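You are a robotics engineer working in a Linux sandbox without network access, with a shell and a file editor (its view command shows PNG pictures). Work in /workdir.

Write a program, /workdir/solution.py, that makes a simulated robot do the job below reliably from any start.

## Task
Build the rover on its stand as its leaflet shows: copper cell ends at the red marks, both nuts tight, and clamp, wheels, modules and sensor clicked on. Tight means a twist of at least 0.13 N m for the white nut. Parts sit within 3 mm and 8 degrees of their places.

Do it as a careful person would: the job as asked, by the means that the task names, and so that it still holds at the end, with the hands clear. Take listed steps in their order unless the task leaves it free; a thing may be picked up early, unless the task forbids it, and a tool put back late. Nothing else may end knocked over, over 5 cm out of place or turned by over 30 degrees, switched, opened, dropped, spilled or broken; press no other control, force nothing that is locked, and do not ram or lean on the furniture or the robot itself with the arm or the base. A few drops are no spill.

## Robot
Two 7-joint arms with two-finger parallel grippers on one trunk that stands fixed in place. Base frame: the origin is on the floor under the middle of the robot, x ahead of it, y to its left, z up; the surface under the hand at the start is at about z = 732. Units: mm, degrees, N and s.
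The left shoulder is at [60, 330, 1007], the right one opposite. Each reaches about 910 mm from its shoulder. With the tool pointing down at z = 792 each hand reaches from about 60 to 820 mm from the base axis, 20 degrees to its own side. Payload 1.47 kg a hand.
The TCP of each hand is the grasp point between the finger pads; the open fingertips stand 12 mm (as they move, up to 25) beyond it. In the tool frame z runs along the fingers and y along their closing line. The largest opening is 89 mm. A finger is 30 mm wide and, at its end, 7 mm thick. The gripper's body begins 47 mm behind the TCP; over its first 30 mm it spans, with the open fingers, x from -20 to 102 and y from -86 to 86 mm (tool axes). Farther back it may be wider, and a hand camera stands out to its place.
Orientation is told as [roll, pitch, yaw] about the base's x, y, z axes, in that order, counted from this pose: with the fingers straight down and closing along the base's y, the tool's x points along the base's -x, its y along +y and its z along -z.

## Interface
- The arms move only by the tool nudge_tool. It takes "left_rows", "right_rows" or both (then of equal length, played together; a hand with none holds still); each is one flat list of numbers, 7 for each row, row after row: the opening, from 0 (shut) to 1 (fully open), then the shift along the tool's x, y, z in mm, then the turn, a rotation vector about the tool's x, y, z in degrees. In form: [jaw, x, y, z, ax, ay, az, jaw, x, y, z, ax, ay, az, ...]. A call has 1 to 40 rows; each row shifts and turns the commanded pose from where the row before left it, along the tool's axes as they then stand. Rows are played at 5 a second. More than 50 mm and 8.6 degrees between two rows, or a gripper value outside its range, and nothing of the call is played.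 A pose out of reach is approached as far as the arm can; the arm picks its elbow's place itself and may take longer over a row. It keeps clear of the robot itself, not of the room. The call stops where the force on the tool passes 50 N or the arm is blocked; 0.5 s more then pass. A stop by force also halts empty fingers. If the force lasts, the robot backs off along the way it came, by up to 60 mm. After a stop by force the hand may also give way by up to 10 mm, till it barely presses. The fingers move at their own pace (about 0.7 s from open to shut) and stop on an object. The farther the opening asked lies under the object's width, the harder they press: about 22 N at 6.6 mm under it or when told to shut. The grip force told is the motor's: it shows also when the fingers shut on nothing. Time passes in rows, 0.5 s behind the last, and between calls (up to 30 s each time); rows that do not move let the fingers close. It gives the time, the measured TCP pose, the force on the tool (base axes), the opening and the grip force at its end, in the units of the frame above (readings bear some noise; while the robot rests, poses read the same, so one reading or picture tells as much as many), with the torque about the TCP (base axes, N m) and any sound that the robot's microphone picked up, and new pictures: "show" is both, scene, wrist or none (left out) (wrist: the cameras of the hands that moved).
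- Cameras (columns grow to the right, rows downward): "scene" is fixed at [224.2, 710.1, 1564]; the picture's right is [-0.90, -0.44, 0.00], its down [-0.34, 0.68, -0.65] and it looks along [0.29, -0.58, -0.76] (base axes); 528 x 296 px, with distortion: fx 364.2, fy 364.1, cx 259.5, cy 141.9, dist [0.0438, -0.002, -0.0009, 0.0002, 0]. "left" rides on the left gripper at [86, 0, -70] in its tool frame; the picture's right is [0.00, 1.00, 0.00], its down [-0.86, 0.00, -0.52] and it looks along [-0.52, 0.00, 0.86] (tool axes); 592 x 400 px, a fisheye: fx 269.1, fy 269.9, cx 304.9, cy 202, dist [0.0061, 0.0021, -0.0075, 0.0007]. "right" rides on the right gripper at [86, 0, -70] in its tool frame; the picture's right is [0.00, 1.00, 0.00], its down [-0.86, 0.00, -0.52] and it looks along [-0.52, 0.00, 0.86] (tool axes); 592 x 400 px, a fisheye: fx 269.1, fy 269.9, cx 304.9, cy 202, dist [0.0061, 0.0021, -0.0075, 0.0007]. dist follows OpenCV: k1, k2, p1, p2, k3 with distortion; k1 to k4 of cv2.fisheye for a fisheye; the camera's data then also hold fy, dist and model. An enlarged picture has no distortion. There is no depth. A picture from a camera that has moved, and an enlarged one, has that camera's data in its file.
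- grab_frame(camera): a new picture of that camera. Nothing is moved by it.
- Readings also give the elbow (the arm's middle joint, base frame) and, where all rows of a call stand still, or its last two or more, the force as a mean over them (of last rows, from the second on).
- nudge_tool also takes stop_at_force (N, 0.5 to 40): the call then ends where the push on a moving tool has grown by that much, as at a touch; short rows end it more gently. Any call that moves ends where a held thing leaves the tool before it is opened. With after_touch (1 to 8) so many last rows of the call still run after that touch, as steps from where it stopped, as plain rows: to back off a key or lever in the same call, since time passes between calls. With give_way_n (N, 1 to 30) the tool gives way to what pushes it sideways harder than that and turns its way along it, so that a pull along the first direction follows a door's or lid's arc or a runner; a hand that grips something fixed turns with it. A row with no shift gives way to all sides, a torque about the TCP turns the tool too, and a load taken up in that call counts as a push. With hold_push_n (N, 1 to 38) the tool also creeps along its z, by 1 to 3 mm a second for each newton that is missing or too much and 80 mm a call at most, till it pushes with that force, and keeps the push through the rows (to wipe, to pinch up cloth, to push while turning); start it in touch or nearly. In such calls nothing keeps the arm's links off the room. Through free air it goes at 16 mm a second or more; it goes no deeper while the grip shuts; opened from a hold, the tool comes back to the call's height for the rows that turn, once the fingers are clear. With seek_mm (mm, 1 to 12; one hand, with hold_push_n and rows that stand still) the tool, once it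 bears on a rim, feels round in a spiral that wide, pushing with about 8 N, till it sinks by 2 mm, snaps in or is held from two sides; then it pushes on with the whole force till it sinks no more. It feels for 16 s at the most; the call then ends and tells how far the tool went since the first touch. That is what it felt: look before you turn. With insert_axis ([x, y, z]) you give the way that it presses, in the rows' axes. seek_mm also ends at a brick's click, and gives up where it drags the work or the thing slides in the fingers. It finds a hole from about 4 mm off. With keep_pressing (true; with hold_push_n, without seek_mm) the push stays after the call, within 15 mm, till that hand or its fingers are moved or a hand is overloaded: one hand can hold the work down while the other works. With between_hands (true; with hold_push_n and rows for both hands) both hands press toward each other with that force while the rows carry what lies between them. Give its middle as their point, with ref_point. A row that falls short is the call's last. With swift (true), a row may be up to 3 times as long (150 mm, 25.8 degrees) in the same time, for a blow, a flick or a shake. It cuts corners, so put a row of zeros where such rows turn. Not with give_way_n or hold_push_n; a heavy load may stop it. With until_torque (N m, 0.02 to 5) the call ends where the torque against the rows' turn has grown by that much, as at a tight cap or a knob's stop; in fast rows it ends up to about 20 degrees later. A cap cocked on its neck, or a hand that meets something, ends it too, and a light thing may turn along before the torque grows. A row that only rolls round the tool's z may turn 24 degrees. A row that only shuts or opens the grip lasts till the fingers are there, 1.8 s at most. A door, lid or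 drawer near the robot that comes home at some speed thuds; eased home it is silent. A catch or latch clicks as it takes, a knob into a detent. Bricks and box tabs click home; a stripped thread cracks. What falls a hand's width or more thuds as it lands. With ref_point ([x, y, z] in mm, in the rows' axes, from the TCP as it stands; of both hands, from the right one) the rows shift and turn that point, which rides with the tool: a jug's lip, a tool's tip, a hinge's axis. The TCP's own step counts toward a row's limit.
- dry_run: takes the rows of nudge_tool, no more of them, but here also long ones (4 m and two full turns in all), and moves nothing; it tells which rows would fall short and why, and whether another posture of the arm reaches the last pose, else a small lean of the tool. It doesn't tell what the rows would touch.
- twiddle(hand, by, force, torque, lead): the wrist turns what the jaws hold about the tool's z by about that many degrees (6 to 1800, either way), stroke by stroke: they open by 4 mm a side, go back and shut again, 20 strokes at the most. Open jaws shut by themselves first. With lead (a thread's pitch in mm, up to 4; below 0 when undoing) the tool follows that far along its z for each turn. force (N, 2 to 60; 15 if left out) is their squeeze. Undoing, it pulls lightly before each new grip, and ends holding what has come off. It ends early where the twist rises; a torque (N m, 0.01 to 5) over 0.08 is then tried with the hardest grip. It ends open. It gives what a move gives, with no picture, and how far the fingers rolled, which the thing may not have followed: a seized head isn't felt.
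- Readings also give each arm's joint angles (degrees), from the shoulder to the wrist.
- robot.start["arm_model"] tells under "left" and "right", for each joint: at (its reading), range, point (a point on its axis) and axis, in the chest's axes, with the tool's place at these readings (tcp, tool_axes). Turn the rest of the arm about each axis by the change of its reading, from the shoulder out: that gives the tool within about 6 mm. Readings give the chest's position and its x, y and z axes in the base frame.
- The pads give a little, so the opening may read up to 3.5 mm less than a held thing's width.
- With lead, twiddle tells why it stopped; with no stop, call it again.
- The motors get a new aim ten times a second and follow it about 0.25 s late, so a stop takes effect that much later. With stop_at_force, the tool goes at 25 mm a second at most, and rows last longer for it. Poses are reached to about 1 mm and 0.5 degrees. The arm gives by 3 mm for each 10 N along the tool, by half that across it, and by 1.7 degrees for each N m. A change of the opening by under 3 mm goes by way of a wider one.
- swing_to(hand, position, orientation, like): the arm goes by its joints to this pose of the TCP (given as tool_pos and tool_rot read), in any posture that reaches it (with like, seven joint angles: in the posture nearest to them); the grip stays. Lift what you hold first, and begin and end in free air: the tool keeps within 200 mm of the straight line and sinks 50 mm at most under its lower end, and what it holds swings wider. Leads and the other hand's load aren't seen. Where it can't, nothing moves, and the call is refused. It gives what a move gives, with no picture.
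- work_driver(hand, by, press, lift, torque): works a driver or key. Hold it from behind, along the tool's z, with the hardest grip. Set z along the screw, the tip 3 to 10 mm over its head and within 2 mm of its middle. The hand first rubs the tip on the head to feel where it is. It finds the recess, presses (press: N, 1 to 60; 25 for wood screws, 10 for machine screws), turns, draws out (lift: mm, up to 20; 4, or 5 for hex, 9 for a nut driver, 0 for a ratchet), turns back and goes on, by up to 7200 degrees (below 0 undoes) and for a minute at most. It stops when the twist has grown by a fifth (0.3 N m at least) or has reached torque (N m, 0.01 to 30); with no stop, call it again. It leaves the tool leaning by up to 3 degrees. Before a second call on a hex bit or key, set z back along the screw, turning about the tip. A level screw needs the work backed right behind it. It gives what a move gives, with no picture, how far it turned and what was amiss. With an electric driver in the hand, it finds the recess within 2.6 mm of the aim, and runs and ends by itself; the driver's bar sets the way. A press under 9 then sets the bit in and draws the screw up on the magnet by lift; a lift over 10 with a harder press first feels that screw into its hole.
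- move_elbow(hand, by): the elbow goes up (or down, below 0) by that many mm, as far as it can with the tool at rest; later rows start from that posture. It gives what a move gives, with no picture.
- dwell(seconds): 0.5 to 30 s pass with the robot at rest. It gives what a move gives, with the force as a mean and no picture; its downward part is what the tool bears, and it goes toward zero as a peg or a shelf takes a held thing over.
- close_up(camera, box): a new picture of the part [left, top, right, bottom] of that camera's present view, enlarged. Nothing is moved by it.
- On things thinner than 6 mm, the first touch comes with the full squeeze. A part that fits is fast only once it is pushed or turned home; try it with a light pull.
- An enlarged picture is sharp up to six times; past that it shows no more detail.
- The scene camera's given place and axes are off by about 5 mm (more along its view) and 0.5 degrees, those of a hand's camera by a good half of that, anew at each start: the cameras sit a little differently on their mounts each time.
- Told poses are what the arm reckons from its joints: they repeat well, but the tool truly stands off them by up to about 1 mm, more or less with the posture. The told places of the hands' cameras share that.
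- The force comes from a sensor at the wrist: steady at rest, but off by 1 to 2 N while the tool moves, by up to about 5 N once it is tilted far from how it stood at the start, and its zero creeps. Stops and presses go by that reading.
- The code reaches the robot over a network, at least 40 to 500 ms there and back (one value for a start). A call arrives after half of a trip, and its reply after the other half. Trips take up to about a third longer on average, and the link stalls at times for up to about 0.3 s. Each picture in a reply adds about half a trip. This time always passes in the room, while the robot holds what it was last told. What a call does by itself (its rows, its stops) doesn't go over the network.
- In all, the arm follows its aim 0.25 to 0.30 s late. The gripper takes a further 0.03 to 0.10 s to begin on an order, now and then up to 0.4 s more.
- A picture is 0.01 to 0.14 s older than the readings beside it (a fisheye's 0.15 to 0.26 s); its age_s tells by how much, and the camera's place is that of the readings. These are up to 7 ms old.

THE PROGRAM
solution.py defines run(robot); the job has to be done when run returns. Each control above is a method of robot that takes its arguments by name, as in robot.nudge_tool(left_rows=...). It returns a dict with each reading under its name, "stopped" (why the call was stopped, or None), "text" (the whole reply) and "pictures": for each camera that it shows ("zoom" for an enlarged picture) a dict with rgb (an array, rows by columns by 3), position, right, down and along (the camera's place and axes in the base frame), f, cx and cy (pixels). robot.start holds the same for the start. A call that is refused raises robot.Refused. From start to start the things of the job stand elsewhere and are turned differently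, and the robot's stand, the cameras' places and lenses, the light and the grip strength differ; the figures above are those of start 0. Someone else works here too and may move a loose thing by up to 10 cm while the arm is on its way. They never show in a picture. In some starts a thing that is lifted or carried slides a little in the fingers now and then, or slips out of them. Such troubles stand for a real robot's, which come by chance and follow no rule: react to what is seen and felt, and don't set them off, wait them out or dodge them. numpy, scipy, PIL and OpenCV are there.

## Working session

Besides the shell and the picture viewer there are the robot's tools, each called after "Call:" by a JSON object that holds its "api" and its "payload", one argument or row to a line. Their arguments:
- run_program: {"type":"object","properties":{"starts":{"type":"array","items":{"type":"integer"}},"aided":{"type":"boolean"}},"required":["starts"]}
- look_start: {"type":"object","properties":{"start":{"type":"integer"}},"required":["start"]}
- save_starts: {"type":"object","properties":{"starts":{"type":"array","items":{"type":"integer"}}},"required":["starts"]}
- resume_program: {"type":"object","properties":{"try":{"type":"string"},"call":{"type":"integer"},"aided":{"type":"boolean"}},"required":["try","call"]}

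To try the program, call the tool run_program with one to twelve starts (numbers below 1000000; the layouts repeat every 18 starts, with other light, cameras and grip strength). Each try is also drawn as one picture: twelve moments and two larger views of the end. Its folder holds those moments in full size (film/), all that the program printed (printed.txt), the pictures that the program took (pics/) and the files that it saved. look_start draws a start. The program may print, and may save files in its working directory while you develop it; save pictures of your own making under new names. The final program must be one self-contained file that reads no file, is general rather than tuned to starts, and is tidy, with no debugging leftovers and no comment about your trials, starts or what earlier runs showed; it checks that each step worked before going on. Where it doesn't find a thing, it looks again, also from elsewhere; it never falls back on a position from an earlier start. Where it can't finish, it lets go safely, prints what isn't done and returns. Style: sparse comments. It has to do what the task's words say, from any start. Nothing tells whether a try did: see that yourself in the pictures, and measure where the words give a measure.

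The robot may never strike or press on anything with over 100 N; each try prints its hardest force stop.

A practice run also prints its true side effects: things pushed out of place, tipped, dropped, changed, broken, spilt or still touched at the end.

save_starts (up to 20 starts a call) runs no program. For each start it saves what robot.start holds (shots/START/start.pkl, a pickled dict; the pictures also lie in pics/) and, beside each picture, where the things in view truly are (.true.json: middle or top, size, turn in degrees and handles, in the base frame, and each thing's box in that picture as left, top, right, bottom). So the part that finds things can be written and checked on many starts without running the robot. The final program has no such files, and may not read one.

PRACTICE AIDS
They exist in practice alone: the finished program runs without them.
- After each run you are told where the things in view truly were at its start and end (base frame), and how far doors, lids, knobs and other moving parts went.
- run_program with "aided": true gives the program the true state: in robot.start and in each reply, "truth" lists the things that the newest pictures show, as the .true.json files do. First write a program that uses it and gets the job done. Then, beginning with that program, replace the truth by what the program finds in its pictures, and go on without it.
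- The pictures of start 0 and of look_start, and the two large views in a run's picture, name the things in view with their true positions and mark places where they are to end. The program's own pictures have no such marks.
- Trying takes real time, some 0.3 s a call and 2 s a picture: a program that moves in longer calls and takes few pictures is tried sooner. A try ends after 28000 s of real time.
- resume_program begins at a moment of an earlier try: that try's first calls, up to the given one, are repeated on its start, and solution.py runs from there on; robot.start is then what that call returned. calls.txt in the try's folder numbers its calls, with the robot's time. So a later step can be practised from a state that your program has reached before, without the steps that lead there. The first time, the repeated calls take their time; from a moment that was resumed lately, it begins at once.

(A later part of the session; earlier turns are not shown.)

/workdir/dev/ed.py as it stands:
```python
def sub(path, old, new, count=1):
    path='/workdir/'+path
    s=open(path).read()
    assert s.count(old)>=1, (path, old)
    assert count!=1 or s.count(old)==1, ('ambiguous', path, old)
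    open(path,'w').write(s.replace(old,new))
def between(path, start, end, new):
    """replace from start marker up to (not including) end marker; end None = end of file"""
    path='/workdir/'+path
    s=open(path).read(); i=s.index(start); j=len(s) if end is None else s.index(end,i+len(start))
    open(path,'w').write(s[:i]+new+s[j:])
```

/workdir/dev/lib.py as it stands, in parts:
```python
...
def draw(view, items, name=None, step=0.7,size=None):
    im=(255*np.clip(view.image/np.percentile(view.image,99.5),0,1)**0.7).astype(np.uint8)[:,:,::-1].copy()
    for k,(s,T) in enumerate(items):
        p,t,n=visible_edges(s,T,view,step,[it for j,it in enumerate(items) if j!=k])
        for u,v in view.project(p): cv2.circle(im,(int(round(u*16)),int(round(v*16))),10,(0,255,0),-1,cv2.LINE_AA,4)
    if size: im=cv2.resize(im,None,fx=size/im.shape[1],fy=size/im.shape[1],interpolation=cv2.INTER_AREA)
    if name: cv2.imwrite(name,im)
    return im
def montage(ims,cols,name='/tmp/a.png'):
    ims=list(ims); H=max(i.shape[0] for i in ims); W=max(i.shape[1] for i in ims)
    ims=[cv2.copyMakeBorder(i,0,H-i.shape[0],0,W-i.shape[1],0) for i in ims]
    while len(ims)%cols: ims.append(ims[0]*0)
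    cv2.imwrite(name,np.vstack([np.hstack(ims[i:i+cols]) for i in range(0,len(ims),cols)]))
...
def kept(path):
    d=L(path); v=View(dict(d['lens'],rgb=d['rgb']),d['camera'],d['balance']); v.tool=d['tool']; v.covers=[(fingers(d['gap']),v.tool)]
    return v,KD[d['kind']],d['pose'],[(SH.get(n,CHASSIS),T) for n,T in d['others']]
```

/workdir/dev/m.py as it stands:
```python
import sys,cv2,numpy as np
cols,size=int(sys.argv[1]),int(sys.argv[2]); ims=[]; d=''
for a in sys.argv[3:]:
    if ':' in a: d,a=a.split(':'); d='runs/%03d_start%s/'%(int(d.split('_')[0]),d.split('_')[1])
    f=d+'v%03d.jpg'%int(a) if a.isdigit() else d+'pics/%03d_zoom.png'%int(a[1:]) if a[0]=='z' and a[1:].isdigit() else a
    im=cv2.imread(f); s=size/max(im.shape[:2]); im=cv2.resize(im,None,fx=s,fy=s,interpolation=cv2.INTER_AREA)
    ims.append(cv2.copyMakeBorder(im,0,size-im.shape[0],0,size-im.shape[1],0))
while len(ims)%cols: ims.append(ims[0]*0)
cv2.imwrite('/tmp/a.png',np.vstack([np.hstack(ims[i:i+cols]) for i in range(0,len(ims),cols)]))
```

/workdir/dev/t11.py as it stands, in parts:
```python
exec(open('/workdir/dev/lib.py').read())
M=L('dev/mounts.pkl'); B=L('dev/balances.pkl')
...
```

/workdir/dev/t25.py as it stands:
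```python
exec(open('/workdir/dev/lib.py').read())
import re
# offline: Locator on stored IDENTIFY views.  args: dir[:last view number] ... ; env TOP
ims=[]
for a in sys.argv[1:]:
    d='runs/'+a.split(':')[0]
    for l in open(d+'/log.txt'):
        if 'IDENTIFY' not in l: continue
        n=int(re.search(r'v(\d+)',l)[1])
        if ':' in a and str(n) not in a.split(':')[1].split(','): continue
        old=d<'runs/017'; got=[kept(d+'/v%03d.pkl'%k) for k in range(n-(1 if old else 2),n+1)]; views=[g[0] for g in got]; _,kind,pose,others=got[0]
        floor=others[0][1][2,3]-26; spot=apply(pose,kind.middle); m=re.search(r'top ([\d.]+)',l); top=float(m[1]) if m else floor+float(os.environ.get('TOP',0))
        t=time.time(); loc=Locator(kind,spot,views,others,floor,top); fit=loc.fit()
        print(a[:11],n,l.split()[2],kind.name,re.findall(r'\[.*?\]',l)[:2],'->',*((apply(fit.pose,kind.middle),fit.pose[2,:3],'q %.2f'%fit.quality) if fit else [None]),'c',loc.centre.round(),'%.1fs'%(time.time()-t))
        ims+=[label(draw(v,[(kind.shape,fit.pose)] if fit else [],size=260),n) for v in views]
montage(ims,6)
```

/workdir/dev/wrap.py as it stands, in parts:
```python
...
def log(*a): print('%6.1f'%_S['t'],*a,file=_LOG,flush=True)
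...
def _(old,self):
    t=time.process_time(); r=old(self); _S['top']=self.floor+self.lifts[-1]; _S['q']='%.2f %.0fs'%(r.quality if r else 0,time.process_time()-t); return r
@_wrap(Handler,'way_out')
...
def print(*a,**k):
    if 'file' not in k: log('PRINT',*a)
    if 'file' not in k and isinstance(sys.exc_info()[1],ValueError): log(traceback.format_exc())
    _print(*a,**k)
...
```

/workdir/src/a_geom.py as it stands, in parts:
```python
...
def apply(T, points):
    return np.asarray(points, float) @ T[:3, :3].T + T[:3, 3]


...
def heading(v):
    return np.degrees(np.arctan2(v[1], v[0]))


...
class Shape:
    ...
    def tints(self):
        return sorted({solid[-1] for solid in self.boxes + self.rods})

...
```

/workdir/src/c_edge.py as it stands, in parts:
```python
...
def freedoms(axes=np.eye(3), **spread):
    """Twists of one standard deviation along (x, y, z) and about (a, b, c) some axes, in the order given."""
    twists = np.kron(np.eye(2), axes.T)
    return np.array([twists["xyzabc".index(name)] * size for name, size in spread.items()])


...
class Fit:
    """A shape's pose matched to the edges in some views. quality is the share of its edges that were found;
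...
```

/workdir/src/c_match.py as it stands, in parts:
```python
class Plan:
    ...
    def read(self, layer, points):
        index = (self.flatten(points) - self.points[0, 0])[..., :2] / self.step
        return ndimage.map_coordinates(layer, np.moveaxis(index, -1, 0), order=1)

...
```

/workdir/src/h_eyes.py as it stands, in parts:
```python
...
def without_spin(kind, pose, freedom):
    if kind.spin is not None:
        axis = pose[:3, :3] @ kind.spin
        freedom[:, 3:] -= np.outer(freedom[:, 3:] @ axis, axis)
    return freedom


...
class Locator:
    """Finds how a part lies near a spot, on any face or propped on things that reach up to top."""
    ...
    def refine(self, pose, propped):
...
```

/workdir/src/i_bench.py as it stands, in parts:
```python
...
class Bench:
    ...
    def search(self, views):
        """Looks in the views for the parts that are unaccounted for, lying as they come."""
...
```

Call:
{"api": "run_program", "payload": {
  "starts": [4,11,12],
  "aided": true
}}

```text
start 4: the program ran to its end; ended at 1259 s after 504 calls; force stops 0; side effects: none; picture: runs/017_start4/film.png
truly, at the start (base frame, mm): gear motor middle [610.0, 262.0, 749.0], turned -118.0 degrees; gear motor middle [583.0, 182.0, 749.0], turned -32.0 degrees; battery holder middle [427.0, 103.0, 739.0], turned -2.0 degrees; dry cell middle [340.0, 58.0, 739.0], turned -170.0 degrees; dry cell middle [398.0, -14.0, 743.0], turned -76.0 degrees; dry cell middle [371.0, -53.0, 744.0], turned -90.0 degrees; dry cell middle [424.0, -224.0, 739.0], turned -104.0 degrees; deck board middle [623.0, 53.0, 747.0], turned -79.0 degrees; motor clamp middle [343.0, 178.0, 736.0], turned -26.0 degrees; rover wheel middle [401.0, 275.0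, 740.0], turned -154.0 degrees; rover wheel middle [525.0, 272.0, 740.0], turned 45.0 degrees; white nut middle [486.0, -129.0, 739.0], turned -111.0 degrees; white nut middle [415.0, -131.0, 739.0], turned -95.0 degrees; driver module middle [599.0, -77.0, 742.0], turned 99.0 degrees; controller module middle [642.0, -171.0, 739.0], turned -29.0 degrees; range sensor middle [464.0, -90.0, 746.0], turned 85.0 degrees
truly, at the end (base frame, mm): gear motor middle [610.0, 262.0, 749.0], turned -118.0 degrees; gear motor middle [542.0, 101.0, 769.0], turned -90.0 degrees; battery holder middle [502.0, 25.0, 765.0], turned -90.0 degrees; dry cell middle [604.0, -89.0, 739.0], turned 119.0 degrees; dry cell middle [502.0, 51.0, 769.0], turned -90.0 degrees; dry cell middle [503.0, -128.0, 739.0], turned -60.0 degrees; dry cell middle [424.0, -224.0, 739.0], turned -104.0 degrees; deck board middle [502.0, 13.0, 787.0], turned -89.0 degrees; motor clamp middle [343.0, 178.0, 736.0], turned -26.0 degrees; rover wheel middle [401.0, 275.0, 740.0], turned -154.0 degrees; rover wheel middle [525.0, 272.0, 740.0], turned 45.0 degrees; white nut middle [501.0, 77.0, 792.0], turned -100.0 degrees; white nut middle [423.0, -149.0, 739.0], turned 174.0 degrees; driver module middle [501.0, 43.0, 797.0], turned -89.0 degrees; controller module middle [642.0, -171.0, 739.0], turned -29.0 degrees; range sensor middle [449.0, -40.0, 753.0], turned 30.0 degrees
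left motor: the motor slipped out of the fingers
holder: the holder slipped out of the fingers
cell 1: the cell slipped out of the fingers
rear nut: the nut slipped out of the fingers
driver: the driver slipped out of the fingers
sensor: the sensor slipped out of the fingers
sensor: the sensor cannot be taken as it seems to lie
sensor: the sensor cannot be taken as it seems to lie
sensor: the sensor cannot be taken as it seems to lie
sensor: the sensor cannot be taken as it seems to lie
GAVE UP sensor the sensor cannot be taken as it seems to lie
t 1258.5 calls 504 cpu 204

start 11: the program ran to its end; ended at 1284 s after 460 calls; force stops 0; side effects: none; picture: runs/017_start11/film.png
truly, at the start (base frame, mm): gear motor middle [666.0, 364.0, 749.0], turned -12.0 degrees; gear motor middle [743.0, 246.0, 749.0], turned -137.0 degrees; battery holder middle [470.0, 149.0, 739.0], turned -87.0 degrees; dry cell middle [471.0, 73.0, 744.0], turned -90.0 degrees; dry cell middle [471.0, 33.0, 744.0], turned -90.0 degrees; dry cell middle [471.0, -3.0, 744.0], turned -90.0 degrees; dry cell middle [471.0, -43.0, 744.0], turned -90.0 degrees; deck board middle [731.0, 91.0, 747.0], turned -93.0 degrees; motor clamp middle [570.0, 240.0, 736.0], turned 94.0 degrees; rover wheel middle [445.0, 318.0, 740.0], turned 58.0 degrees; rover wheel middle [553.0, 336.0, 740.0], turned -143.0 degrees; white nut middle [446.0, -141.0, 739.0], turned -166.0 degrees; white nut middle [627.0, -34.0, 739.0], turned -122.0 degrees; driver module middle [619.0, -114.0, 742.0], turned 53.0 degrees; controller module middle [540.0, -51.0, 739.0], turned -143.0 degrees; range sensor middle [736.0, -131.0, 746.0], turned 96.0 degrees
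truly, at the end (base frame, mm): gear motor middle [641.0, 151.0, 769.0], turned -90.0 degrees; gear motor middle [743.0, 246.0, 749.0], turned -137.0 degrees; battery holder middle [601.0, 75.0, 765.0], turned 90.0 degrees; dry cell middle [471.0, 33.0, 744.0], turned -90.0 degrees; dry cell middle [471.0, -3.0, 744.0], turned -90.0 degrees; dry cell middle [483.0, -20.0, 744.0], turned 104.0 degrees; deck board middle [601.0, 62.0, 787.0], turned -90.0 degrees; motor clamp middle [663.0, 301.0, 736.0], turned 90.0 degrees; rover wheel middle [445.0, 318.0, 740.0], turned 58.0 degrees; rover wheel middle [553.0, 336.0, 740.0], turned -143.0 degrees; white nut middle [502.0, -39.0, 739.0], turned -145.0 degrees; white nut middle [601.0, 127.0, 792.0], turned -171.0 degrees; driver module middle [601.0, 92.0, 797.0], turned -90.0 degrees; controller module middle [540.0, -51.0, 739.0], turned -143.0 degrees; range sensor middle [602.0, -6.0, 800.0], turned -90.0 degrees; gel tub middle [448.0, -245.0, 749.0], turned -90.0 degrees
left motor: the motor slipped out of the fingers
left motor: the motor cannot be taken where it lies
holder: the holder has gone
holder: the holder slipped out of the fingers
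cell 1: the cell slipped out of the fingers
rear nut: the nut slipped out of the fingers
driver: the driver slipped out of the fingers
driver: the driver slipped out of the fingers
sensor: the sensor slipped out of the fingers
t 1283.3 calls 460 cpu 122

start 12: the program ran to its end; ended at 877 s after 365 calls; force stops 0; side effects: none; picture: runs/017_start12/film.png
truly, at the start (base frame, mm): gear motor middle [534.0, 215.0, 749.0], turned -10.0 degrees; gear motor middle [599.0, 259.0, 749.0], turned 1.0 degrees; battery holder middle [393.0, 94.0, 739.0], turned -19.0 degrees; dry cell middle [368.0, 21.0, 744.0], turned -90.0 degrees; dry cell middle [371.0, -17.0, 744.0], turned -90.0 degrees; dry cell middle [371.0, -53.0, 744.0], turned -90.0 degrees; dry cell middle [348.0, -149.0, 739.0], turned -141.0 degrees; deck board middle [614.0, 34.0, 747.0], turned -83.0 degrees; motor clamp middle [418.0, 192.0, 736.0], turned -107.0 degrees; rover wheel middle [341.0, 269.0, 740.0], turned 75.0 degrees; rover wheel middle [435.0, 272.0, 740.0], turned -151.0 degrees; white nut middle [461.0, -146.0, 739.0], turned -20.0 degrees; white nut middle [403.0, -159.0, 739.0], turned -94.0 degrees; driver module middle [554.0, -97.0, 742.0], turned -58.0 degrees; controller module middle [441.0, -76.0, 739.0], turned -54.0 degrees; range sensor middle [421.0, -220.0, 746.0], turned 74.0 degrees
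truly, at the end (base frame, mm): gear motor middle [534.0, 215.0, 749.0], turned -10.0 degrees; gear motor middle [541.0, 102.0, 769.0], turned -89.0 degrees; battery holder middle [501.0, 25.0, 765.0], turned -89.0 degrees; dry cell middle [501.0, 51.0, 769.0], turned -89.0 degrees; dry cell middle [371.0, -17.0, 744.0], turned -90.0 degrees; dry cell middle [371.0, -53.0, 744.0], turned -90.0 degrees; dry cell middle [348.0, -149.0, 739.0], turned -141.0 degrees; deck board middle [502.0, 13.0, 787.0], turned -89.0 degrees; motor clamp middle [418.0, 192.0, 736.0], turned -107.0 degrees; rover wheel middle [341.0, 269.0, 740.0], turned 75.0 degrees; rover wheel middle [435.0, 272.0, 740.0], turned -151.0 degrees; white nut middle [501.0, 77.0, 792.0], turned 21.0 degrees; white nut middle [403.0, -159.0, 739.0], turned -94.0 degrees; driver module middle [501.0, 43.0, 797.0], turned -89.0 degrees; controller module middle [441.0, -76.0, 739.0], turned -54.0 degrees; range sensor middle [502.0, -55.0, 800.0], turned -89.0 degrees
left motor: the motor slipped out of the fingers
holder: the holder slipped out of the fingers
cell 1: the cell slipped out of the fingers
rear nut: the nut slipped out of the fingers
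driver: the driver slipped out of the fingers
sensor: the sensor slipped out of the fingers
t 876.9 calls 365 cpu 110
```

```bash
cd /workdir; for s in 4 11 12; do echo "--- $s"; grep -h "=====\|DROP\|IDENT\|PRINT\|PICK\|WAY\|NOT \|FIND\|Traceb" runs/017_start$s/log.txt | sed -e 's/  */ /g; s/np.int64//g' | cut -c1-150; done
```

```text
--- 4
 0.0 ===== survey #0 cpu 0 rss 103
 92.8 ===== left motor #56 cpu 9 rss 338
 100.5 PICK #58 motor left cost 8.1 w 64 open 77 lean -10 ('to', 65, array([474., 217., 743.]))
 112.8 DROP motor [536.21 203.88 794.1 ] lean 0
 117.8 PRINT left motor: the motor slipped out of the fingers
 125.4 FIND motor v003 near [504.25 226.15 816.94]
 137.6 IDENTIFY True motor [532.38 192.99 750.05] up [-0. 0. 1.] top 759.2 q 0.56 14s truth [531. 192. 749.] v006
 155.6 PICK #81 motor left cost 8.0 w 64 open 77 lean -10 ('to', 65, array([474., 217., 743.]))
 182.9 PICK #95 motor left cost 0.3 w 18 open 31 lean -1 
 206.2 ===== holder #110 cpu 28 rss 338
 220.0 PICK #115 holder right cost 0.3 w 58 open 71 lean 0 
 228.1 WAY OUT [-14.49 3.88 0. ]
 233.3 DROP holder [465.36 56.6 832.76] lean 0
 238.6 PRINT holder: the holder slipped out of the fingers
 243.7 FIND holder v018 near [496.84 30.25 846.8 ]
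 255.7 IDENTIFY True holder [438.55 54.29 763.01] up [ 0.37 -0.37 0.85] top 762.1 q 0.50 14s truth [439. 55. 762.] v021
 275.5 PICK #138 holder right cost 1.8 w 58 open 71 lean 12 
 301.9 ===== cell 1 #153 cpu 47 rss 338
 314.4 PICK #157 cell right cost 0.0 w 50 open 63 lean 0 
 337.3 DROP cell [449.44 53.85 873.01] lean -24
 342.3 PRINT cell 1: the cell slipped out of the fingers
 347.2 FIND cell v031 near [478.54 52.72 886.58]
 359.2 IDENTIFY True cell [438.29 54.41 738.94] up [ 0. -0. 1.] top 762.1 q 0.70 6s truth [439. 54. 739.] v034
 371.9 PICK #183 cell right cost 0.9 w 50 open 57 lean 0 
 392.1 ===== deck #196 cpu 57 rss 338
 398.4 PICK #198 deck right cost 0.7 w 14 open 27 lean 0 
 425.8 ===== rear nut #215 cpu 58 rss 338
 430.9 PICK #217 nut right cost 0.2 w 21 open 34 lean 0 
 444.2 DROP nut [490.05 -60.19 858.59] lean 1
 449.2 PRINT rear nut: the nut slipped out of the fingers
 456.4 FIND nut v050 near [492.11 -18.82 869.22]
 470.2 IDENTIFY False nut [428.34 -70.82 741.24] up [0. 0. 1.] top 762.1 q 0.00 3s truth [ 415. -131. 739.] v053
 489.1 IDENTIFY True nut [489.28 -56.21 799.78] up [-0. 0. 1.] top 792.1 q 0.82 6s truth [490. -57. 799.] v056
 501.5 PICK #247 nut right cost 0.2 w 21 open 34 lean 1 
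 691.5 ===== driver #274 cpu 71 rss 338
 694.7 PICK #276 driver right cost 0.0 w 36 open 49 lean 0 
 709.2 DROP driver [563.92 -35.29 865.21] lean 10
 714.4 PRINT driver: the driver slipped out of the fingers
 719.5 FIND driver v065 near [540.88 -5.87 884.65]
 731.4 IDENTIFY True driver [608.53 -39. 742.19] up [ 0.01 -0. -1. ] top 742.1 q 0.74 7s truth [609. -39. 742.] v068
 750.5 PICK #302 driver left cost 8.4 w 36 open 49 lean -20 ('to', 57, array([622., -79., 744.]))
 791.4 IDENTIFY True driver [621.79 -89.71 742.67] up [-0.98 0. -0.22] top 733.2 q 0.76 1s truth [621. -90. 741.] v074
 806.8 PICK #325 driver right cost 6.1 w 36 open 49 lean 50 ('to', -2, array([606., -82., 737.]))
 840.2 IDENTIFY True driver [601.63 -87.92 741.67] up [0.77 0. 0.64] top 734.1 q 0.74 6s truth [603. -88. 742.] v080
 852.1 PICK #345 driver right cost 4.0 w 36 open 49 lean 50 ('to', -1, array([602., -89., 733.]))
 889.0 IDENTIFY True driver [601.74 -89.28 742.29] up [-0. -0. 1.] top 734.1 q 0.81 8s truth [603. -90. 742.] v086
 905.3 PICK #365 driver right cost 0.0 w 36 open 49 lean 0 
 927.6 ===== sensor #377 cpu 103 rss 338
 930.9 PICK #379 sensor right cost 0.1 w 44 open 57 lean 0 
 943.4 DROP sensor [472.16 -81.4 840.61] lean 0
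 948.4 PRINT sensor: the sensor slipped out of the fingers
 953.4 FIND sensor v093 near [502.08 -51.79 856.34]
 964.7 IDENTIFY False sensor [ 550.34 -346.82 741.24] up [0. 0. 1.] top 762.1 q 0.00 16s truth [449. -40. 753.] v096
 996.2 IDENTIFY True sensor [448.27 -39.78 753.42] up [-0.5 -0.75 -0.44] top 792.1 q 0.65 12s truth [449. -40. 753.] v099
1013.8 PICK #408 cell right cost 1.6 w 50 open 63 lean 0 ('to', 0, array([ 502., -129., 740.]))
1048.5 IDENTIFY True cell [ 501.97 -127.96 739.05] up [-0. -0. 1.] top 734.1 q 0.68 6s truth [ 503. -128. 739.] v105
1057.9 PICK #428 cell right cost 3.4 w 50 open 63 lean 5 ('to', -10, array([602., -89., 740.]))
1066.1 WAY OUT [-5.8 1.55 0. ]
1093.6 IDENTIFY True cell [602.81 -88.75 739.13] up [ 0. -0. 1.] top 734.1 q 0.66 7s truth [604. -89. 739.] v111
1105.9 PICK #448 nut right cost 1.0 w 21 open 34 lean -10 ('to', -10, array([ 422., -149., 733.]))
1138.2 IDENTIFY True nut [ 422.09 -148.99 739.03] up [-0. -0. 1.] top 734.1 q 0.87 6s truth [ 423. -149. 739.] v117
1138.2 PRINT sensor: the sensor cannot be taken as it seems to lie
1155.9 FIND sensor v118 near [448.27 -39.78 753.42]
1167.9 IDENTIFY True sensor [448.41 -39.9 752.93] up [-0.49 -0.75 -0.44] top 758.1 q 0.77 13s truth [449. -40. 753.] v121
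1167.9 PRINT sensor: the sensor cannot be taken as it seems to lie
1188.6 FIND sensor v122 near [448.41 -39.9 752.93]
1201.4 IDENTIFY True sensor [448.21 -39.71 753.51] up [-0.5 -0.74 -0.45] top 758.1 q 0.67 14s truth [449. -40. 753.] v125
1201.4 PRINT sensor: the sensor cannot be taken as it seems to lie
1223.7 FIND sensor v126 near [448.21 -39.71 753.51]
1235.7 IDENTIFY True sensor [448.41 -39.53 753.09] up [-0.5 -0.75 -0.44] top 758.1 q 0.74 14s truth [449. -40. 753.] v129
1235.7 PRINT sensor: the sensor cannot be taken as it seems to lie
1235.7 PRINT GAVE UP sensor the sensor cannot be taken as it seems to lie
1258.5 PRINT t 1258.5 calls 504 cpu 204
--- 11
 0.0 ===== survey #0 cpu 0 rss 103
 119.8 ===== left motor #58 cpu 9 rss 338
 130.7 PICK #60 motor left cost 4.7 w 64 open 77 lean 60 ('to', -15, array([625., 321., 743.]))
 164.0 PICK #74 motor left cost 0.0 w 18 open 31 lean 1 
 180.5 DROP motor [634.59 182.03 828.94] lean 0
 187.3 PRINT left motor: the motor slipped out of the fingers
 194.6 FIND motor v006 near [643.04 144.16 841.19]
 208.6 IDENTIFY True motor [627.49 212.03 754.98] up [ 0.47 -0.58 -0.67] top 760.5 q 0.62 16s truth [628. 212. 754.] v009
 228.0 PRINT left motor: the motor cannot be taken where it lies
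 239.4 PICK #101 clamp left cost 1.8 w 16 open 29 lean 0 ('to', 0, array([661., 301., 737.]))
 278.1 IDENTIFY True clamp [662.44 300.63 737.45] up [ 0. -0. 1.] top 732.5 q 0.64 0s truth [663. 301. 736.] v016
 287.3 PICK #121 motor left cost 5.0 w 64 open 77 lean -20 ('to', 22, array([541., 264., 746.]))
 316.8 PICK #135 motor left cost 0.0 w 18 open 31 lean -1 
 350.8 ===== holder #152 cpu 37 rss 338
 357.7 PICK #154 holder left cost 0.3 w 58 open 71 lean 0 
 362.4 PRINT holder: the holder has gone
 371.5 FIND holder v028 near [469.61 148.38 739.57]
 386.3 IDENTIFY True holder [492.93 223.52 740.18] up [ 0. -0. 1.] top 740.5 q 0.66 8s truth [493. 224. 739.] v031
 400.2 PICK #168 holder left cost 0.4 w 58 open 71 lean 0 
 420.0 DROP holder [599.93 75.74 852.67] lean 57
 425.9 PRINT holder: the holder slipped out of the fingers
 433.8 FIND holder v034 near [600.22 57.92 879.05]
 448.9 IDENTIFY False holder [597.1 66.51 767.03] up [0. 0. 1.] top 786.5 q 0.00 15s truth [601. 66. 767.] v037
 485.7 IDENTIFY True holder [600.34 66.28 768.24] up [-0.05 -0.01 1. ] top 760.5 q 0.66 8s truth [601. 66. 767.] v040
 499.4 PICK #199 holder left cost 0.2 w 58 open 71 lean 3 
 531.3 ===== cell 1 #214 cpu 75 rss 338
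 547.1 PICK #218 cell left cost 0.0 w 50 open 63 lean 0 
 563.1 DROP cell [492.41 -18.29 877.79] lean -19
 569.6 PRINT cell 1: the cell slipped out of the fingers
 577.5 FIND cell v050 near [519.55 3.02 890.59]
 592.3 IDENTIFY True cell [483.15 -20.7 744.94] up [ 0. -0.01 1. ] top 750.5 q 0.72 5s truth [483. -20. 744.] v053
 611.0 PICK #244 cell left cost 0.0 w 50 open 63 lean 0 
 638.1 ===== deck #259 cpu 84 rss 338
 642.5 PICK #261 deck left cost 1.2 w 14 open 27 lean 12 
 676.2 ===== rear nut #278 cpu 86 rss 338
 681.9 PICK #280 nut left cost 0.5 w 21 open 34 lean 0 
 706.0 DROP nut [514.19 -22.17 857.98] lean 41
 712.6 PRINT rear nut: the nut slipped out of the fingers
 721.3 FIND nut v069 near [525.74 -1.61 875.3 ]
 736.3 IDENTIFY True nut [502.01 -39.64 739.93] up [-0.01 0.01 1. ] top 752.5 q 0.72 6s truth [502. -39. 739.] v072
 747.3 PICK #304 nut left cost 1.5 w 21 open 34 lean 0 
 968.4 ===== driver #332 cpu 96 rss 338
 978.8 PICK #336 driver right cost 1.0 w 36 open 49 lean 0 
 995.6 DROP driver [611.6 -21.68 845.92] lean 0
1002.1 PRINT driver: the driver slipped out of the fingers
1008.0 FIND driver v081 near [608.44 18.42 865.08]
1023.1 IDENTIFY True driver [615.96 -49.18 743.07] up [-0. -0. 1.] top 760.9 q 0.68 10s truth [614. -49. 742.] v084
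1042.6 PICK #359 driver right cost 2.8 w 19 open 32 lean 0 ('to', 0, array([601., -99., 733.]))
1085.4 IDENTIFY True driver [601.48 -99.34 742.93] up [-0. -0. 1.] top 732.9 q 0.81 2s truth [ 600. -100. 742.] v090
1091.5 PICK #379 driver right cost 1.0 w 36 open 49 lean 0 
1108.2 PRINT driver: the driver slipped out of the fingers
1115.9 FIND driver v093 near [601.14 -36.84 816.35]
1130.2 IDENTIFY True driver [600.33 -63.28 742.76] up [-0. -0. 1.] top 732.9 q 0.73 2s truth [598. -64. 742.] v096
1147.4 PICK #402 driver left cost 0.4 w 36 open 43 lean 0 
1176.9 ===== sensor #415 cpu 117 rss 338
1190.9 PICK #420 sensor right cost 1.6 w 44 open 57 lean 0 
1208.1 DROP sensor [673.14 -70.96 839.64] lean 58
1214.8 PRINT sensor: the sensor slipped out of the fingers
1220.3 FIND sensor v103 near [646.08 -43.45 857.6 ]
1235.3 IDENTIFY True sensor [671.08 -70.96 746.75] up [ 0.01 -0. 1. ] top 732.9 q 0.71 1s truth [669. -71. 746.] v106
1244.4 PICK #443 sensor right cost 0.0 w 44 open 57 lean 0 
1283.3 PRINT t 1283.3 calls 460 cpu 122
--- 12
 0.0 ===== survey #0 cpu 0 rss 103
 92.3 ===== left motor #57 cpu 9 rss 338
 99.6 PICK #59 motor left cost 4.3 w 64 open 77 lean -20 ('to', 55, array([581., 274., 742.]))
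 126.3 PICK #73 motor left cost 0.0 w 18 open 31 lean -1 
 140.5 DROP motor [534.54 98.32 829.48] lean 0
 144.8 PRINT left motor: the motor slipped out of the fingers
 151.0 FIND motor v006 near [541.41 100.81 840.86]
 163.1 IDENTIFY True motor [541.94 100.5 769.8 ] up [-0. -1. 0.01] top 786.5 q 0.60 14s truth [542. 101. 769.] v009
 163.1 ===== holder #94 cpu 28 rss 338
 183.2 PICK #96 holder left cost 0.6 w 58 open 71 lean 0 
 197.8 DROP holder [422.06 75. 853.35] lean 1
 202.7 PRINT holder: the holder slipped out of the fingers
 207.1 FIND holder v012 near [455.55 54.26 869.32]
 219.0 IDENTIFY False holder [415.47 78.12 740.46] up [0. 0. 1.] top 760.5 q 0.00 15s truth [421. 72. 755.] v015
 249.2 IDENTIFY True holder [420.8 71.23 756.12] up [ 0.44 -0. 0.9 ] top 792.5 q 0.48 14s truth [421. 72. 755.] v018
 274.3 PICK #129 holder right cost 2.1 w 58 open 71 lean 14 
 300.0 ===== cell 1 #145 cpu 60 rss 338
 310.2 PICK #149 cell right cost 0.1 w 50 open 63 lean 0 
 325.1 DROP cell [503.13 50.11 843.16] lean 64
 329.2 PRINT cell 1: the cell slipped out of the fingers
 335.9 FIND cell v028 near [502.71 50.97 854.6 ]
 348.8 IDENTIFY True cell [503.27 50.86 769.19] up [ 0. -0. 1.] top 790.1 q 0.71 6s truth [502. 51. 769.] v031
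 359.1 ===== deck #172 cpu 69 rss 338
 364.2 PICK #174 deck right cost 0.0 w 14 open 27 lean -1 
 389.1 ===== rear nut #190 cpu 71 rss 338
 394.8 PICK #192 nut right cost 0.4 w 21 open 34 lean 0 
 408.3 DROP nut [484.75 -20.64 839.55] lean 27
 413.2 PRINT rear nut: the nut slipped out of the fingers
 418.0 FIND nut v041 near [491.45 19.09 848.79]
 429.8 IDENTIFY True nut [486.24 -19.66 792.36] up [ 0.01 -0. 1. ] top 786.1 q 0.89 6s truth [485. -20. 792.] v044
 439.6 PICK #215 nut right cost 0.1 w 21 open 34 lean 0 
 626.5 ===== driver #241 cpu 79 rss 338
 629.6 PICK #243 driver right cost 0.0 w 36 open 49 lean 0 
 642.9 DROP driver [539.97 -55.55 880.63] lean -16
 647.8 PRINT driver: the driver slipped out of the fingers
 652.7 FIND driver v053 near [520.93 -16.76 900.08]
 664.5 IDENTIFY True driver [602.51 -69.9 742.15] up [ 0.77 -0. 0.64] top 742.1 q 0.70 8s truth [601. -69. 742.] v056
 680.6 PICK #267 driver right cost 4.0 w 36 open 49 lean -20 ('to', 31, array([ 581., -110., 732.]))
 718.3 IDENTIFY True driver [ 580.73 -107.62 742.34] up [-0.01 -0. 1. ] top 732.1 q 0.75 2s truth [ 579. -107. 742.] v062
 729.0 PICK #287 driver right cost 0.0 w 36 open 49 lean 0 
 752.1 ===== sensor #300 cpu 94 rss 338
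 755.6 PICK #302 sensor right cost 0.9 w 44 open 57 lean 0 
 767.8 DROP sensor [ 459.32 -145.53 840.77] lean 0
 772.9 PRINT sensor: the sensor slipped out of the fingers
 777.3 FIND sensor v069 near [ 477.57 -109. 855.85]
 789.1 IDENTIFY True sensor [ 475.08 -141.95 738.66] up [-1. 0. 0.] top 732.1 q 0.72 2s truth [ 474. -142. 738.] v072
 797.9 PICK #325 sensor right cost 6.6 w 44 open 51 lean -30 ('to', 60, array([ 601., -189., 732.]))
 831.2 IDENTIFY True sensor [ 601.65 -191.35 746.23] up [-0. 0. 1.] top 742.1 q 0.73 10s truth [ 601. -191. 746.] v078
 845.2 PICK #345 sensor right cost 0.0 w 44 open 57 lean 0 
 876.9 PRINT t 876.9 calls 365 cpu 110
```

```bash
cd /workdir && python3 dev/m.py 4 330 17_4:119 120 121 21 17_11:35 36 37 40 17_12:13 14 15 18
```

```text
(no output)
```

View /tmp/a.png

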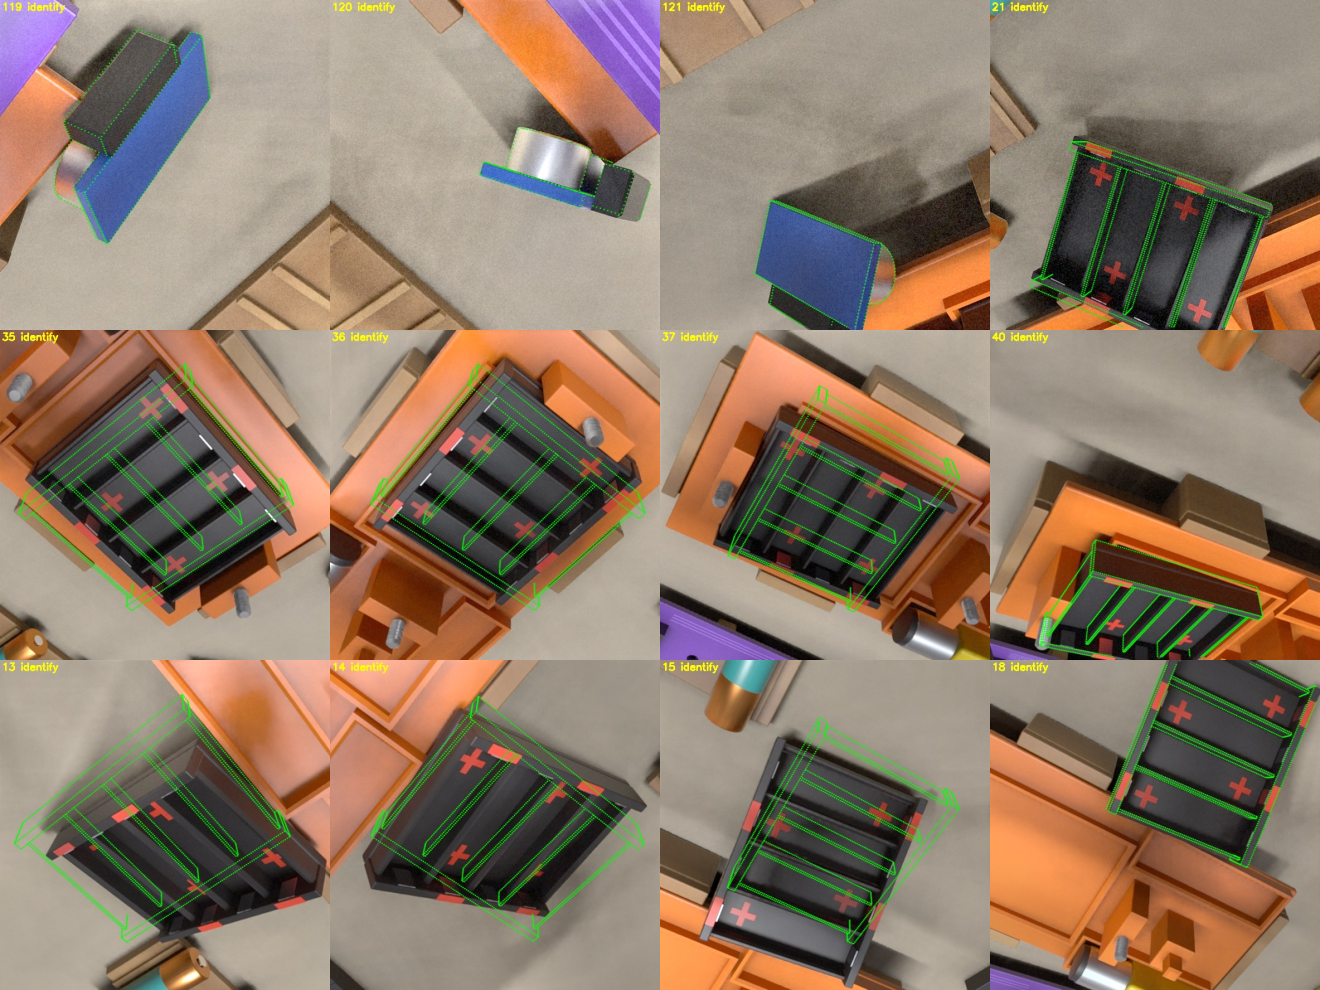

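```bash
cd /workdir && cat > dev/t26.py <<'EOF'
exec(open('/workdir/dev/lib.py').read())
import re
for a in sys.argv[1:]:
    d,n=a.split(':'); d='runs/'+d; n=int(n); l=[l for l in open(d+'/log.txt') if 'IDENTIFY' in l and 'v%03d'%n in l][0]
    got=[kept(d+'/v%03d.pkl'%k) for k in range(n-2,n+1)]; views=[g[0] for g in got]; _,kind,pose,others=got[0]
    floor=others[0][1][2,3]-26; spot=apply(pose,kind.middle); top=float(re.search(r'top ([\d.]+)',l)[1])
    loc=Locator(kind,spot,views,others,floor,top); print(a,re.findall(r'truth \[.*?\]',l),'centre',loc.centre)
    for starts,propped in itertools.islice(loc.starts(),2):
        for s,p in starts:
            f=loc.refine(p,propped); print('  ',propped,'%.2f'%s,apply(p,kind.middle),p[2,:3],'yaw %.0f'%heading(p[:3,0]),'->',apply(f.pose,kind.middle),'%.2f %.0f'%(f.quality,f.evidence))
    montage([draw(v,[],size=330) for v in views]+[cv2.resize(np.uint8(255*p.tints[kind.shape.tints()[-1]])[...,None].repeat(3,2),(330,330)) for p in loc.plans],3)
EOF
python3 dev/t26.py 017_start12:15 017_start11:37
```

```text
017_start12:15 ['truth [421.  72. 755.]'] centre [421.47  72.12 756.46]
   False 0.74 [424.1   74.76 755.61] [0. 0. 1.] yaw 96 -> [425.04  75.18 755.83] 0.15 -651
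   False 0.74 [421.47  72.12 747.61] [0. 0. 1.] yaw 8 -> [422.99  71.72 747.54] 0.26 -326
   False 0.73 [418.84  74.76 747.61] [0. 0. 1.] yaw 32 -> [419.54  75.6  747.59] 0.15 -606
   False 0.74 [424.1   74.76 755.61] [ 0.  0. -1.] yaw -84 -> [425.34  78.   755.55] 0.23 -200
   False 0.73 [421.47  72.12 747.61] [ 0.  0. -1.] yaw -172 -> [419.06  71.08 748.07] 0.28 -137
   False 0.72 [421.47  74.76 747.61] [ 0.  0. -1.] yaw -148 -> [422.59  74.27 747.43] 0.14 -253
   False 0.66 [418.84  69.49 761.33] [0. 1. 0.] yaw 88 -> [420.56  70.15 761.27] 0.12 -554
   False 0.66 [421.47  74.76 761.33] [0. 1. 0.] yaw -95 -> [421.97  76.62 761.42] 0.14 -426
   False 0.64 [424.1   74.76 761.33] [0. 1. 0.] yaw 64 -> [422.5   73.89 761.31] 0.14 -426
   True 0.76 [421.47  74.76 756.73] [-0.2  -0.37  0.91] yaw 94 -> [423.75  75.58 755.7 ] 0.14 -672
   True 0.80 [418.84  72.12 753.97] [ 0.39 -0.02  0.92] yaw 7 -> [421.29  71.44 755.01] 0.42 42
   True 0.76 [421.47  74.76 755.48] [ 0.09 -0.38 -0.92] yaw -90 -> [423.04  77.22 753.33] 0.19 -268
   True 0.79 [418.84  72.12 757.02] [-0.49 -0.01 -0.87] yaw -173 -> [421.83  71.4  754.64] 0.45 58
   True 0.77 [416.21  74.76 752.13] [-0.03  0.42  0.91] yaw -91 -> [416.44  75.19 752.11] 0.13 -674
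   True 0.80 [418.84  69.49 757.03] [0.49 0.01 0.87] yaw 1 -> [420.71  70.58 756.34] 0.39 -30
   True 0.78 [416.21  74.76 752.38] [ 0.   -0.47  0.88] yaw 88 -> [415.42  75.46 751.66] 0.13 -683
   True 0.76 [418.84  74.76 750.91] [ 0.06  0.34 -0.94] yaw 86 -> [421.14  73.37 749.95] 0.16 -287
017_start11:37 ['truth [601.  66. 767.]'] centre [601.1   64.51 774.54]
   False 0.74 [598.47  64.51 773.69] [0. 0. 1.] yaw 88 -> [598.26  63.96 773.41] 0.32 -198
   False 0.69 [601.1   64.51 773.69] [0. 0. 1.] yaw 169 -> [599.17  64.9  773.37] 0.16 -633
   False 0.68 [601.1   64.51 773.69] [0. 0. 1.] yaw 112 -> [601.13  65.07 773.49] 0.18 -539
   False 0.73 [598.47  64.51 773.69] [ 0.  0. -1.] yaw -92 -> [598.24  66.04 773.73] 0.41 14
   False 0.69 [598.47  67.14 773.69] [ 0.  0. -1.] yaw -11 -> [598.37  67.91 773.54] 0.21 -240
   False 0.68 [601.1   64.51 773.69] [ 0.  0. -1.] yaw -68 -> [600.21  65.05 773.24] 0.19 -229
   False 0.65 [598.47  61.88 767.41] [0. 1. 0.] yaw -55 -> [598.47  62.59 767.37] 0.19 -191
   False 0.65 [598.47  61.88 767.41] [0. 1. 0.] yaw 128 -> [598.32  61.45 767.26] 0.19 -178
   False 0.65 [611.63  61.88 767.41] [0. 1. 0.] yaw 88 -> [612.96  63.21 767.69] 0.17 -228
   True 0.75 [601.1   64.51 774.06] [-0.06  0.15  0.99] yaw 88 -> [602.83  64.94 771.73] 0.32 -212
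   True 0.74 [601.1   64.51 774.13] [ 0.18  0.14 -0.97] yaw -88 -> [602.25  64.84 770.72] 0.37 -30
   True 0.71 [598.47  67.14 773.64] [-0.38 -0.23  0.89] yaw 165 -> [597.47  66.87 772.2 ] 0.18 -534
   True 0.75 [598.47  64.51 773.78] [0.01 0.14 0.99] yaw -88 -> [599.77  65.33 769.89] 0.36 -91
   True 0.75 [598.47  64.51 773.97] [-0.13 -0.05 -0.99] yaw 90 -> [597.86  63.14 772.55] 0.35 -66
   True 0.75 [598.47  64.51 773.96] [ 0.15 -0.11  0.98] yaw -90 -> [599.45  64.97 770.62] 0.36 -98
   True 0.76 [601.1   67.14 773.6 ] [-0.17  0.21  0.96] yaw 95 -> [602.07  65.41 769.46] 0.37 -74
   True 0.74 [601.1   64.51 774.95] [-0.24 -0.16 -0.96] yaw 96 -> [603.21  65.13 772.01] 0.37 -33
```

View /tmp/a.png

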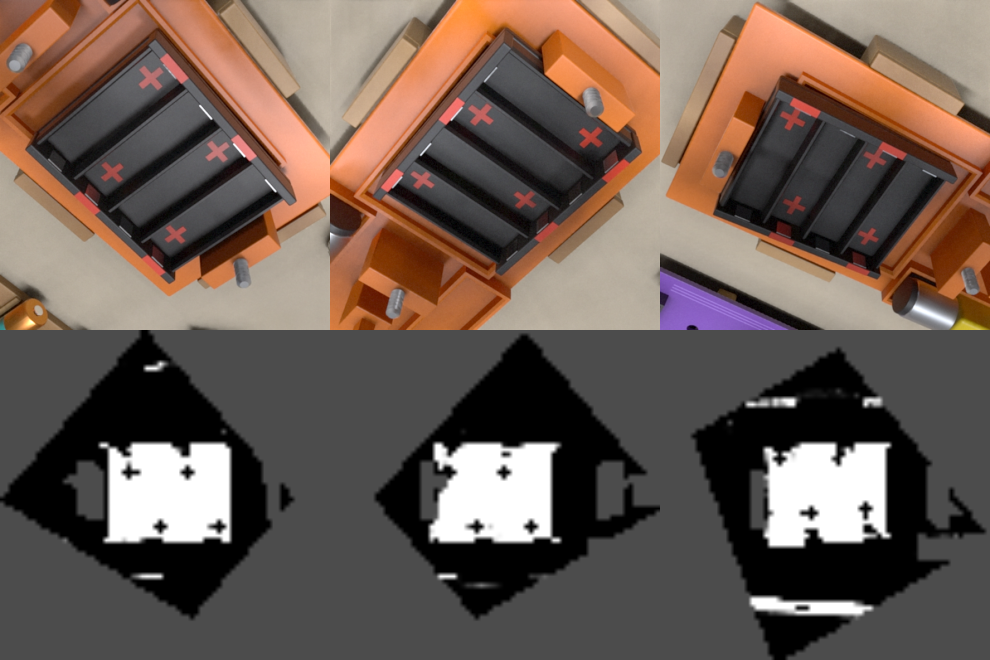

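```bash
cd /workdir && cat > /tmp/e5.py <<'EOF'
exec(open('/workdir/dev/ed.py').read())
between('src/h_eyes.py','    def refine(self','    def starts(self','''    def refine(self, pose, *stages):
        """The fit after some stages, each a search over three freedoms with its reach."""
        kind = self.kind
        for names, reach in stages:
            spread = {name: reach if name in names else 0.6 for name in names + "xyzabc"}
            spread.update({name: spread[name] * (60 / kind.radius + 1) for name in "abc"})
            fit = Fit(kind.shape, pose, self.views, without_spin(kind, pose, freedoms(**spread)), self.others)
            pose = fit.pose
        return fit

    def polish(self, fit):
        for names in ("xyz", "zab", "xyc", "xyz", "abc"):
            fit = max(fit, self.refine(fit.pose, (names, 2.2), ("xyz", 0.6)), key=lambda fit: fit.quality)
        return fit

''')
between('src/h_eyes.py','    def fit(self','def spokes_out','''    def fit(self):
        found, least = [], 0.4
        for starts, propped in self.starts():
            least = max(least, 0.75 * max((score for score, _ in starts), default=0))
            stages = (("xyz", 1.5), ("abc", 0.8)) if propped else (("xyc", 1.2), ("xyc", 0.7))
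            fits = sorted(((score, self.refine(pose, *stages)) for score, pose in starts if score > least), key=lambda pair: -pair[1].quality)
            found += [(score * (1 - 0.1 * propped), self.polish(fit) if k < 3 else fit) for k, (score, fit) in enumerate(fits)]
            best = max(found, key=lambda pair: pair[0] * pair[1].evidence)[1] if found else None
            if best and best.quality > 0.55 and (propped or len(self.lifts) == 1):
                break
        return best if best and best.quality > 0.47 else None


''')
EOF
python3 /tmp/e5.py; sed -i "s/'q %.2f'%fit.quality) if fit else \[None\]),'c',loc.centre.round(),/'q %.2f'%fit.quality) if fit else [None]),re.findall(r'q [\\\\d.]+|truth.*\\\\]',l),/; s/re.findall(r'\\\\\[.\*?\\\\\]',l)\[:2\],'->',//" dev/t25.py; (python3 dev/t25.py 017_start4 > /tmp/o1 2>&1 & python3 dev/t25.py 017_start11 017_start12 > /tmp/o2 2>&1; wait); cat /tmp/o1 /tmp/o2 | sed 's/  */ /g'
```

```text
017_start4 6 True motor [532.38 192.99 750.05] [-0. 0. 1.] q 0.56 ['q 0.56', 'truth [531. 192. 749.]'] 18.5s
017_start4 21 True holder [438.65 54.27 762.94] [ 0.37 -0.36 0.86] q 0.50 ['q 0.50', 'truth [439. 55. 762.]'] 28.7s
017_start4 34 True cell [438.29 54.41 738.94] [ 0. -0. 1.] q 0.70 ['q 0.70', 'truth [439. 54. 739.]'] 8.6s
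017_start4 53 False nut None ['q 0.00', 'truth [ 415. -131. 739.]'] 2.9s
017_start4 56 True nut [489.28 -56.21 799.78] [-0. 0. 1.] q 0.82 ['q 0.82', 'truth [490. -57. 799.]'] 12.7s
017_start4 68 True driver [608.53 -39. 742.19] [ 0.01 -0. -1. ] q 0.74 ['q 0.74', 'truth [609. -39. 742.]'] 13.8s
017_start4 74 True driver [621.79 -89.71 742.67] [-0.98 0. -0.22] q 0.76 ['q 0.76', 'truth [621. -90. 741.]'] 3.2s
017_start4 80 True driver [601.63 -87.92 741.67] [0.77 0. 0.64] q 0.74 ['q 0.74', 'truth [603. -88. 742.]'] 10.5s
017_start4 86 True driver [601.74 -89.28 742.29] [-0. -0. 1.] q 0.81 ['q 0.81', 'truth [603. -90. 742.]'] 14.1s
017_start4 96 False sensor None ['q 0.00', 'truth [449. -40. 753.]'] 23.1s
017_start4 99 True sensor [448.27 -39.78 753.42] [-0.5 -0.75 -0.44] q 0.65 ['q 0.65', 'truth [449. -40. 753.]'] 17.4s
017_start4 105 True cell [ 501.97 -127.96 739.05] [-0. -0. 1.] q 0.68 ['q 0.68', 'truth [ 503. -128. 739.]'] 9.0s
017_start4 111 True cell [602.81 -88.75 739.13] [-0. -0. 1.] q 0.66 ['q 0.66', 'truth [604. -89. 739.]'] 9.6s
017_start4 117 True nut [ 422.09 -148.99 739.03] [-0. -0. 1.] q 0.87 ['q 0.87', 'truth [ 423. -149. 739.]'] 12.5s
017_start4 121 True sensor [448.41 -39.9 752.93] [-0.49 -0.75 -0.44] q 0.77 ['q 0.77', 'truth [449. -40. 753.]'] 23.8s
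017_start4 125 True sensor [448.21 -39.71 753.51] [-0.5 -0.74 -0.45] q 0.67 ['q 0.67', 'truth [449. -40. 753.]'] 23.6s
017_start4 129 True sensor [448.41 -39.53 753.09] [-0.5 -0.75 -0.44] q 0.74 ['q 0.74', 'truth [449. -40. 753.]'] 22.5s
017_start11 9 True motor [627.49 212.03 754.98] [ 0.47 -0.58 -0.67] q 0.62 ['q 0.62', 'truth [628. 212. 754.]'] 18.8s
017_start11 16 True clamp [662.44 300.62 737.45] [ 0. -0. 1.] q 0.64 ['q 0.64', 'truth [663. 301. 736.]'] 1.8s
017_start11 31 True holder [492.93 223.55 740.18] [ 0. -0. 1.] q 0.66 ['q 0.66', 'truth [493. 224. 739.]'] 18.1s
017_start11 37 False holder [600.16 65.96 768.16] [-0.06 -0. 1. ] q 0.65 ['q 0.00', 'truth [601. 66. 767.]'] 17.4s
017_start11 40 True holder [600.36 66.23 768.32] [-0.06 -0.01 1. ] q 0.70 ['q 0.66', 'truth [601. 66. 767.]'] 14.9s
017_start11 53 True cell [483.15 -20.7 744.94] [-0. -0.01 1. ] q 0.72 ['q 0.72', 'truth [483. -20. 744.]'] 8.1s
017_start11 72 True nut [502.01 -39.64 739.93] [ 0.01 -0.01 1. ] q 0.72 ['q 0.72', 'truth [502. -39. 739.]'] 10.7s
017_start11 84 True driver [615.96 -49.18 743.07] [-0. -0. 1.] q 0.68 ['q 0.68', 'truth [614. -49. 742.]'] 15.7s
017_start11 90 True driver [601.48 -99.34 742.93] [-0. -0. 1.] q 0.81 ['q 0.81', 'truth [ 600. -100. 742.]'] 5.8s
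017_start11 96 True driver [600.33 -63.28 742.76] [-0. -0. 1.] q 0.73 ['q 0.73', 'truth [598. -64. 742.]'] 5.6s
017_start11 106 True sensor [671.08 -70.96 746.75] [ 0.01 -0. 1. ] q 0.71 ['q 0.71', 'truth [669. -71. 746.]'] 2.3s
017_start12 9 True motor [541.94 100.5 769.79] [-0. -1. 0.01] q 0.60 ['q 0.60', 'truth [542. 101. 769.]'] 20.4s
017_start12 15 False holder [420.81 71.12 755.77] [ 0.44 -0. 0.9 ] q 0.57 ['q 0.00', 'truth [421. 72. 755.]'] 15.9s
017_start12 18 True holder [420.8 71.24 756.09] [ 0.44 -0. 0.9 ] q 0.48 ['q 0.48', 'truth [421. 72. 755.]'] 24.9s
017_start12 31 True cell [503.25 50.85 769.14] [-0. -0. 1.] q 0.72 ['q 0.71', 'truth [502. 51. 769.]'] 12.6s
017_start12 44 True nut [486.23 -19.65 792.36] [ 0.01 -0.01 1. ] q 0.89 ['q 0.89', 'truth [485. -20. 792.]'] 11.9s
017_start12 56 True driver [602.51 -69.9 742.15] [ 0.77 -0. 0.64] q 0.70 ['q 0.70', 'truth [601. -69. 742.]'] 16.6s
017_start12 62 True driver [ 580.73 -107.62 742.34] [-0.01 -0. 1. ] q 0.75 ['q 0.75', 'truth [ 579. -107. 742.]'] 6.7s
017_start12 72 True sensor [ 475.08 -141.95 738.66] [-1. 0. 0.] q 0.72 ['q 0.72', 'truth [ 474. -142. 738.]'] 5.8s
017_start12 78 True sensor [ 601.65 -191.35 746.23] [-0. 0. 1.] q 0.73 ['q 0.73', 'truth [ 601. -191. 746.]'] 18.7s
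```

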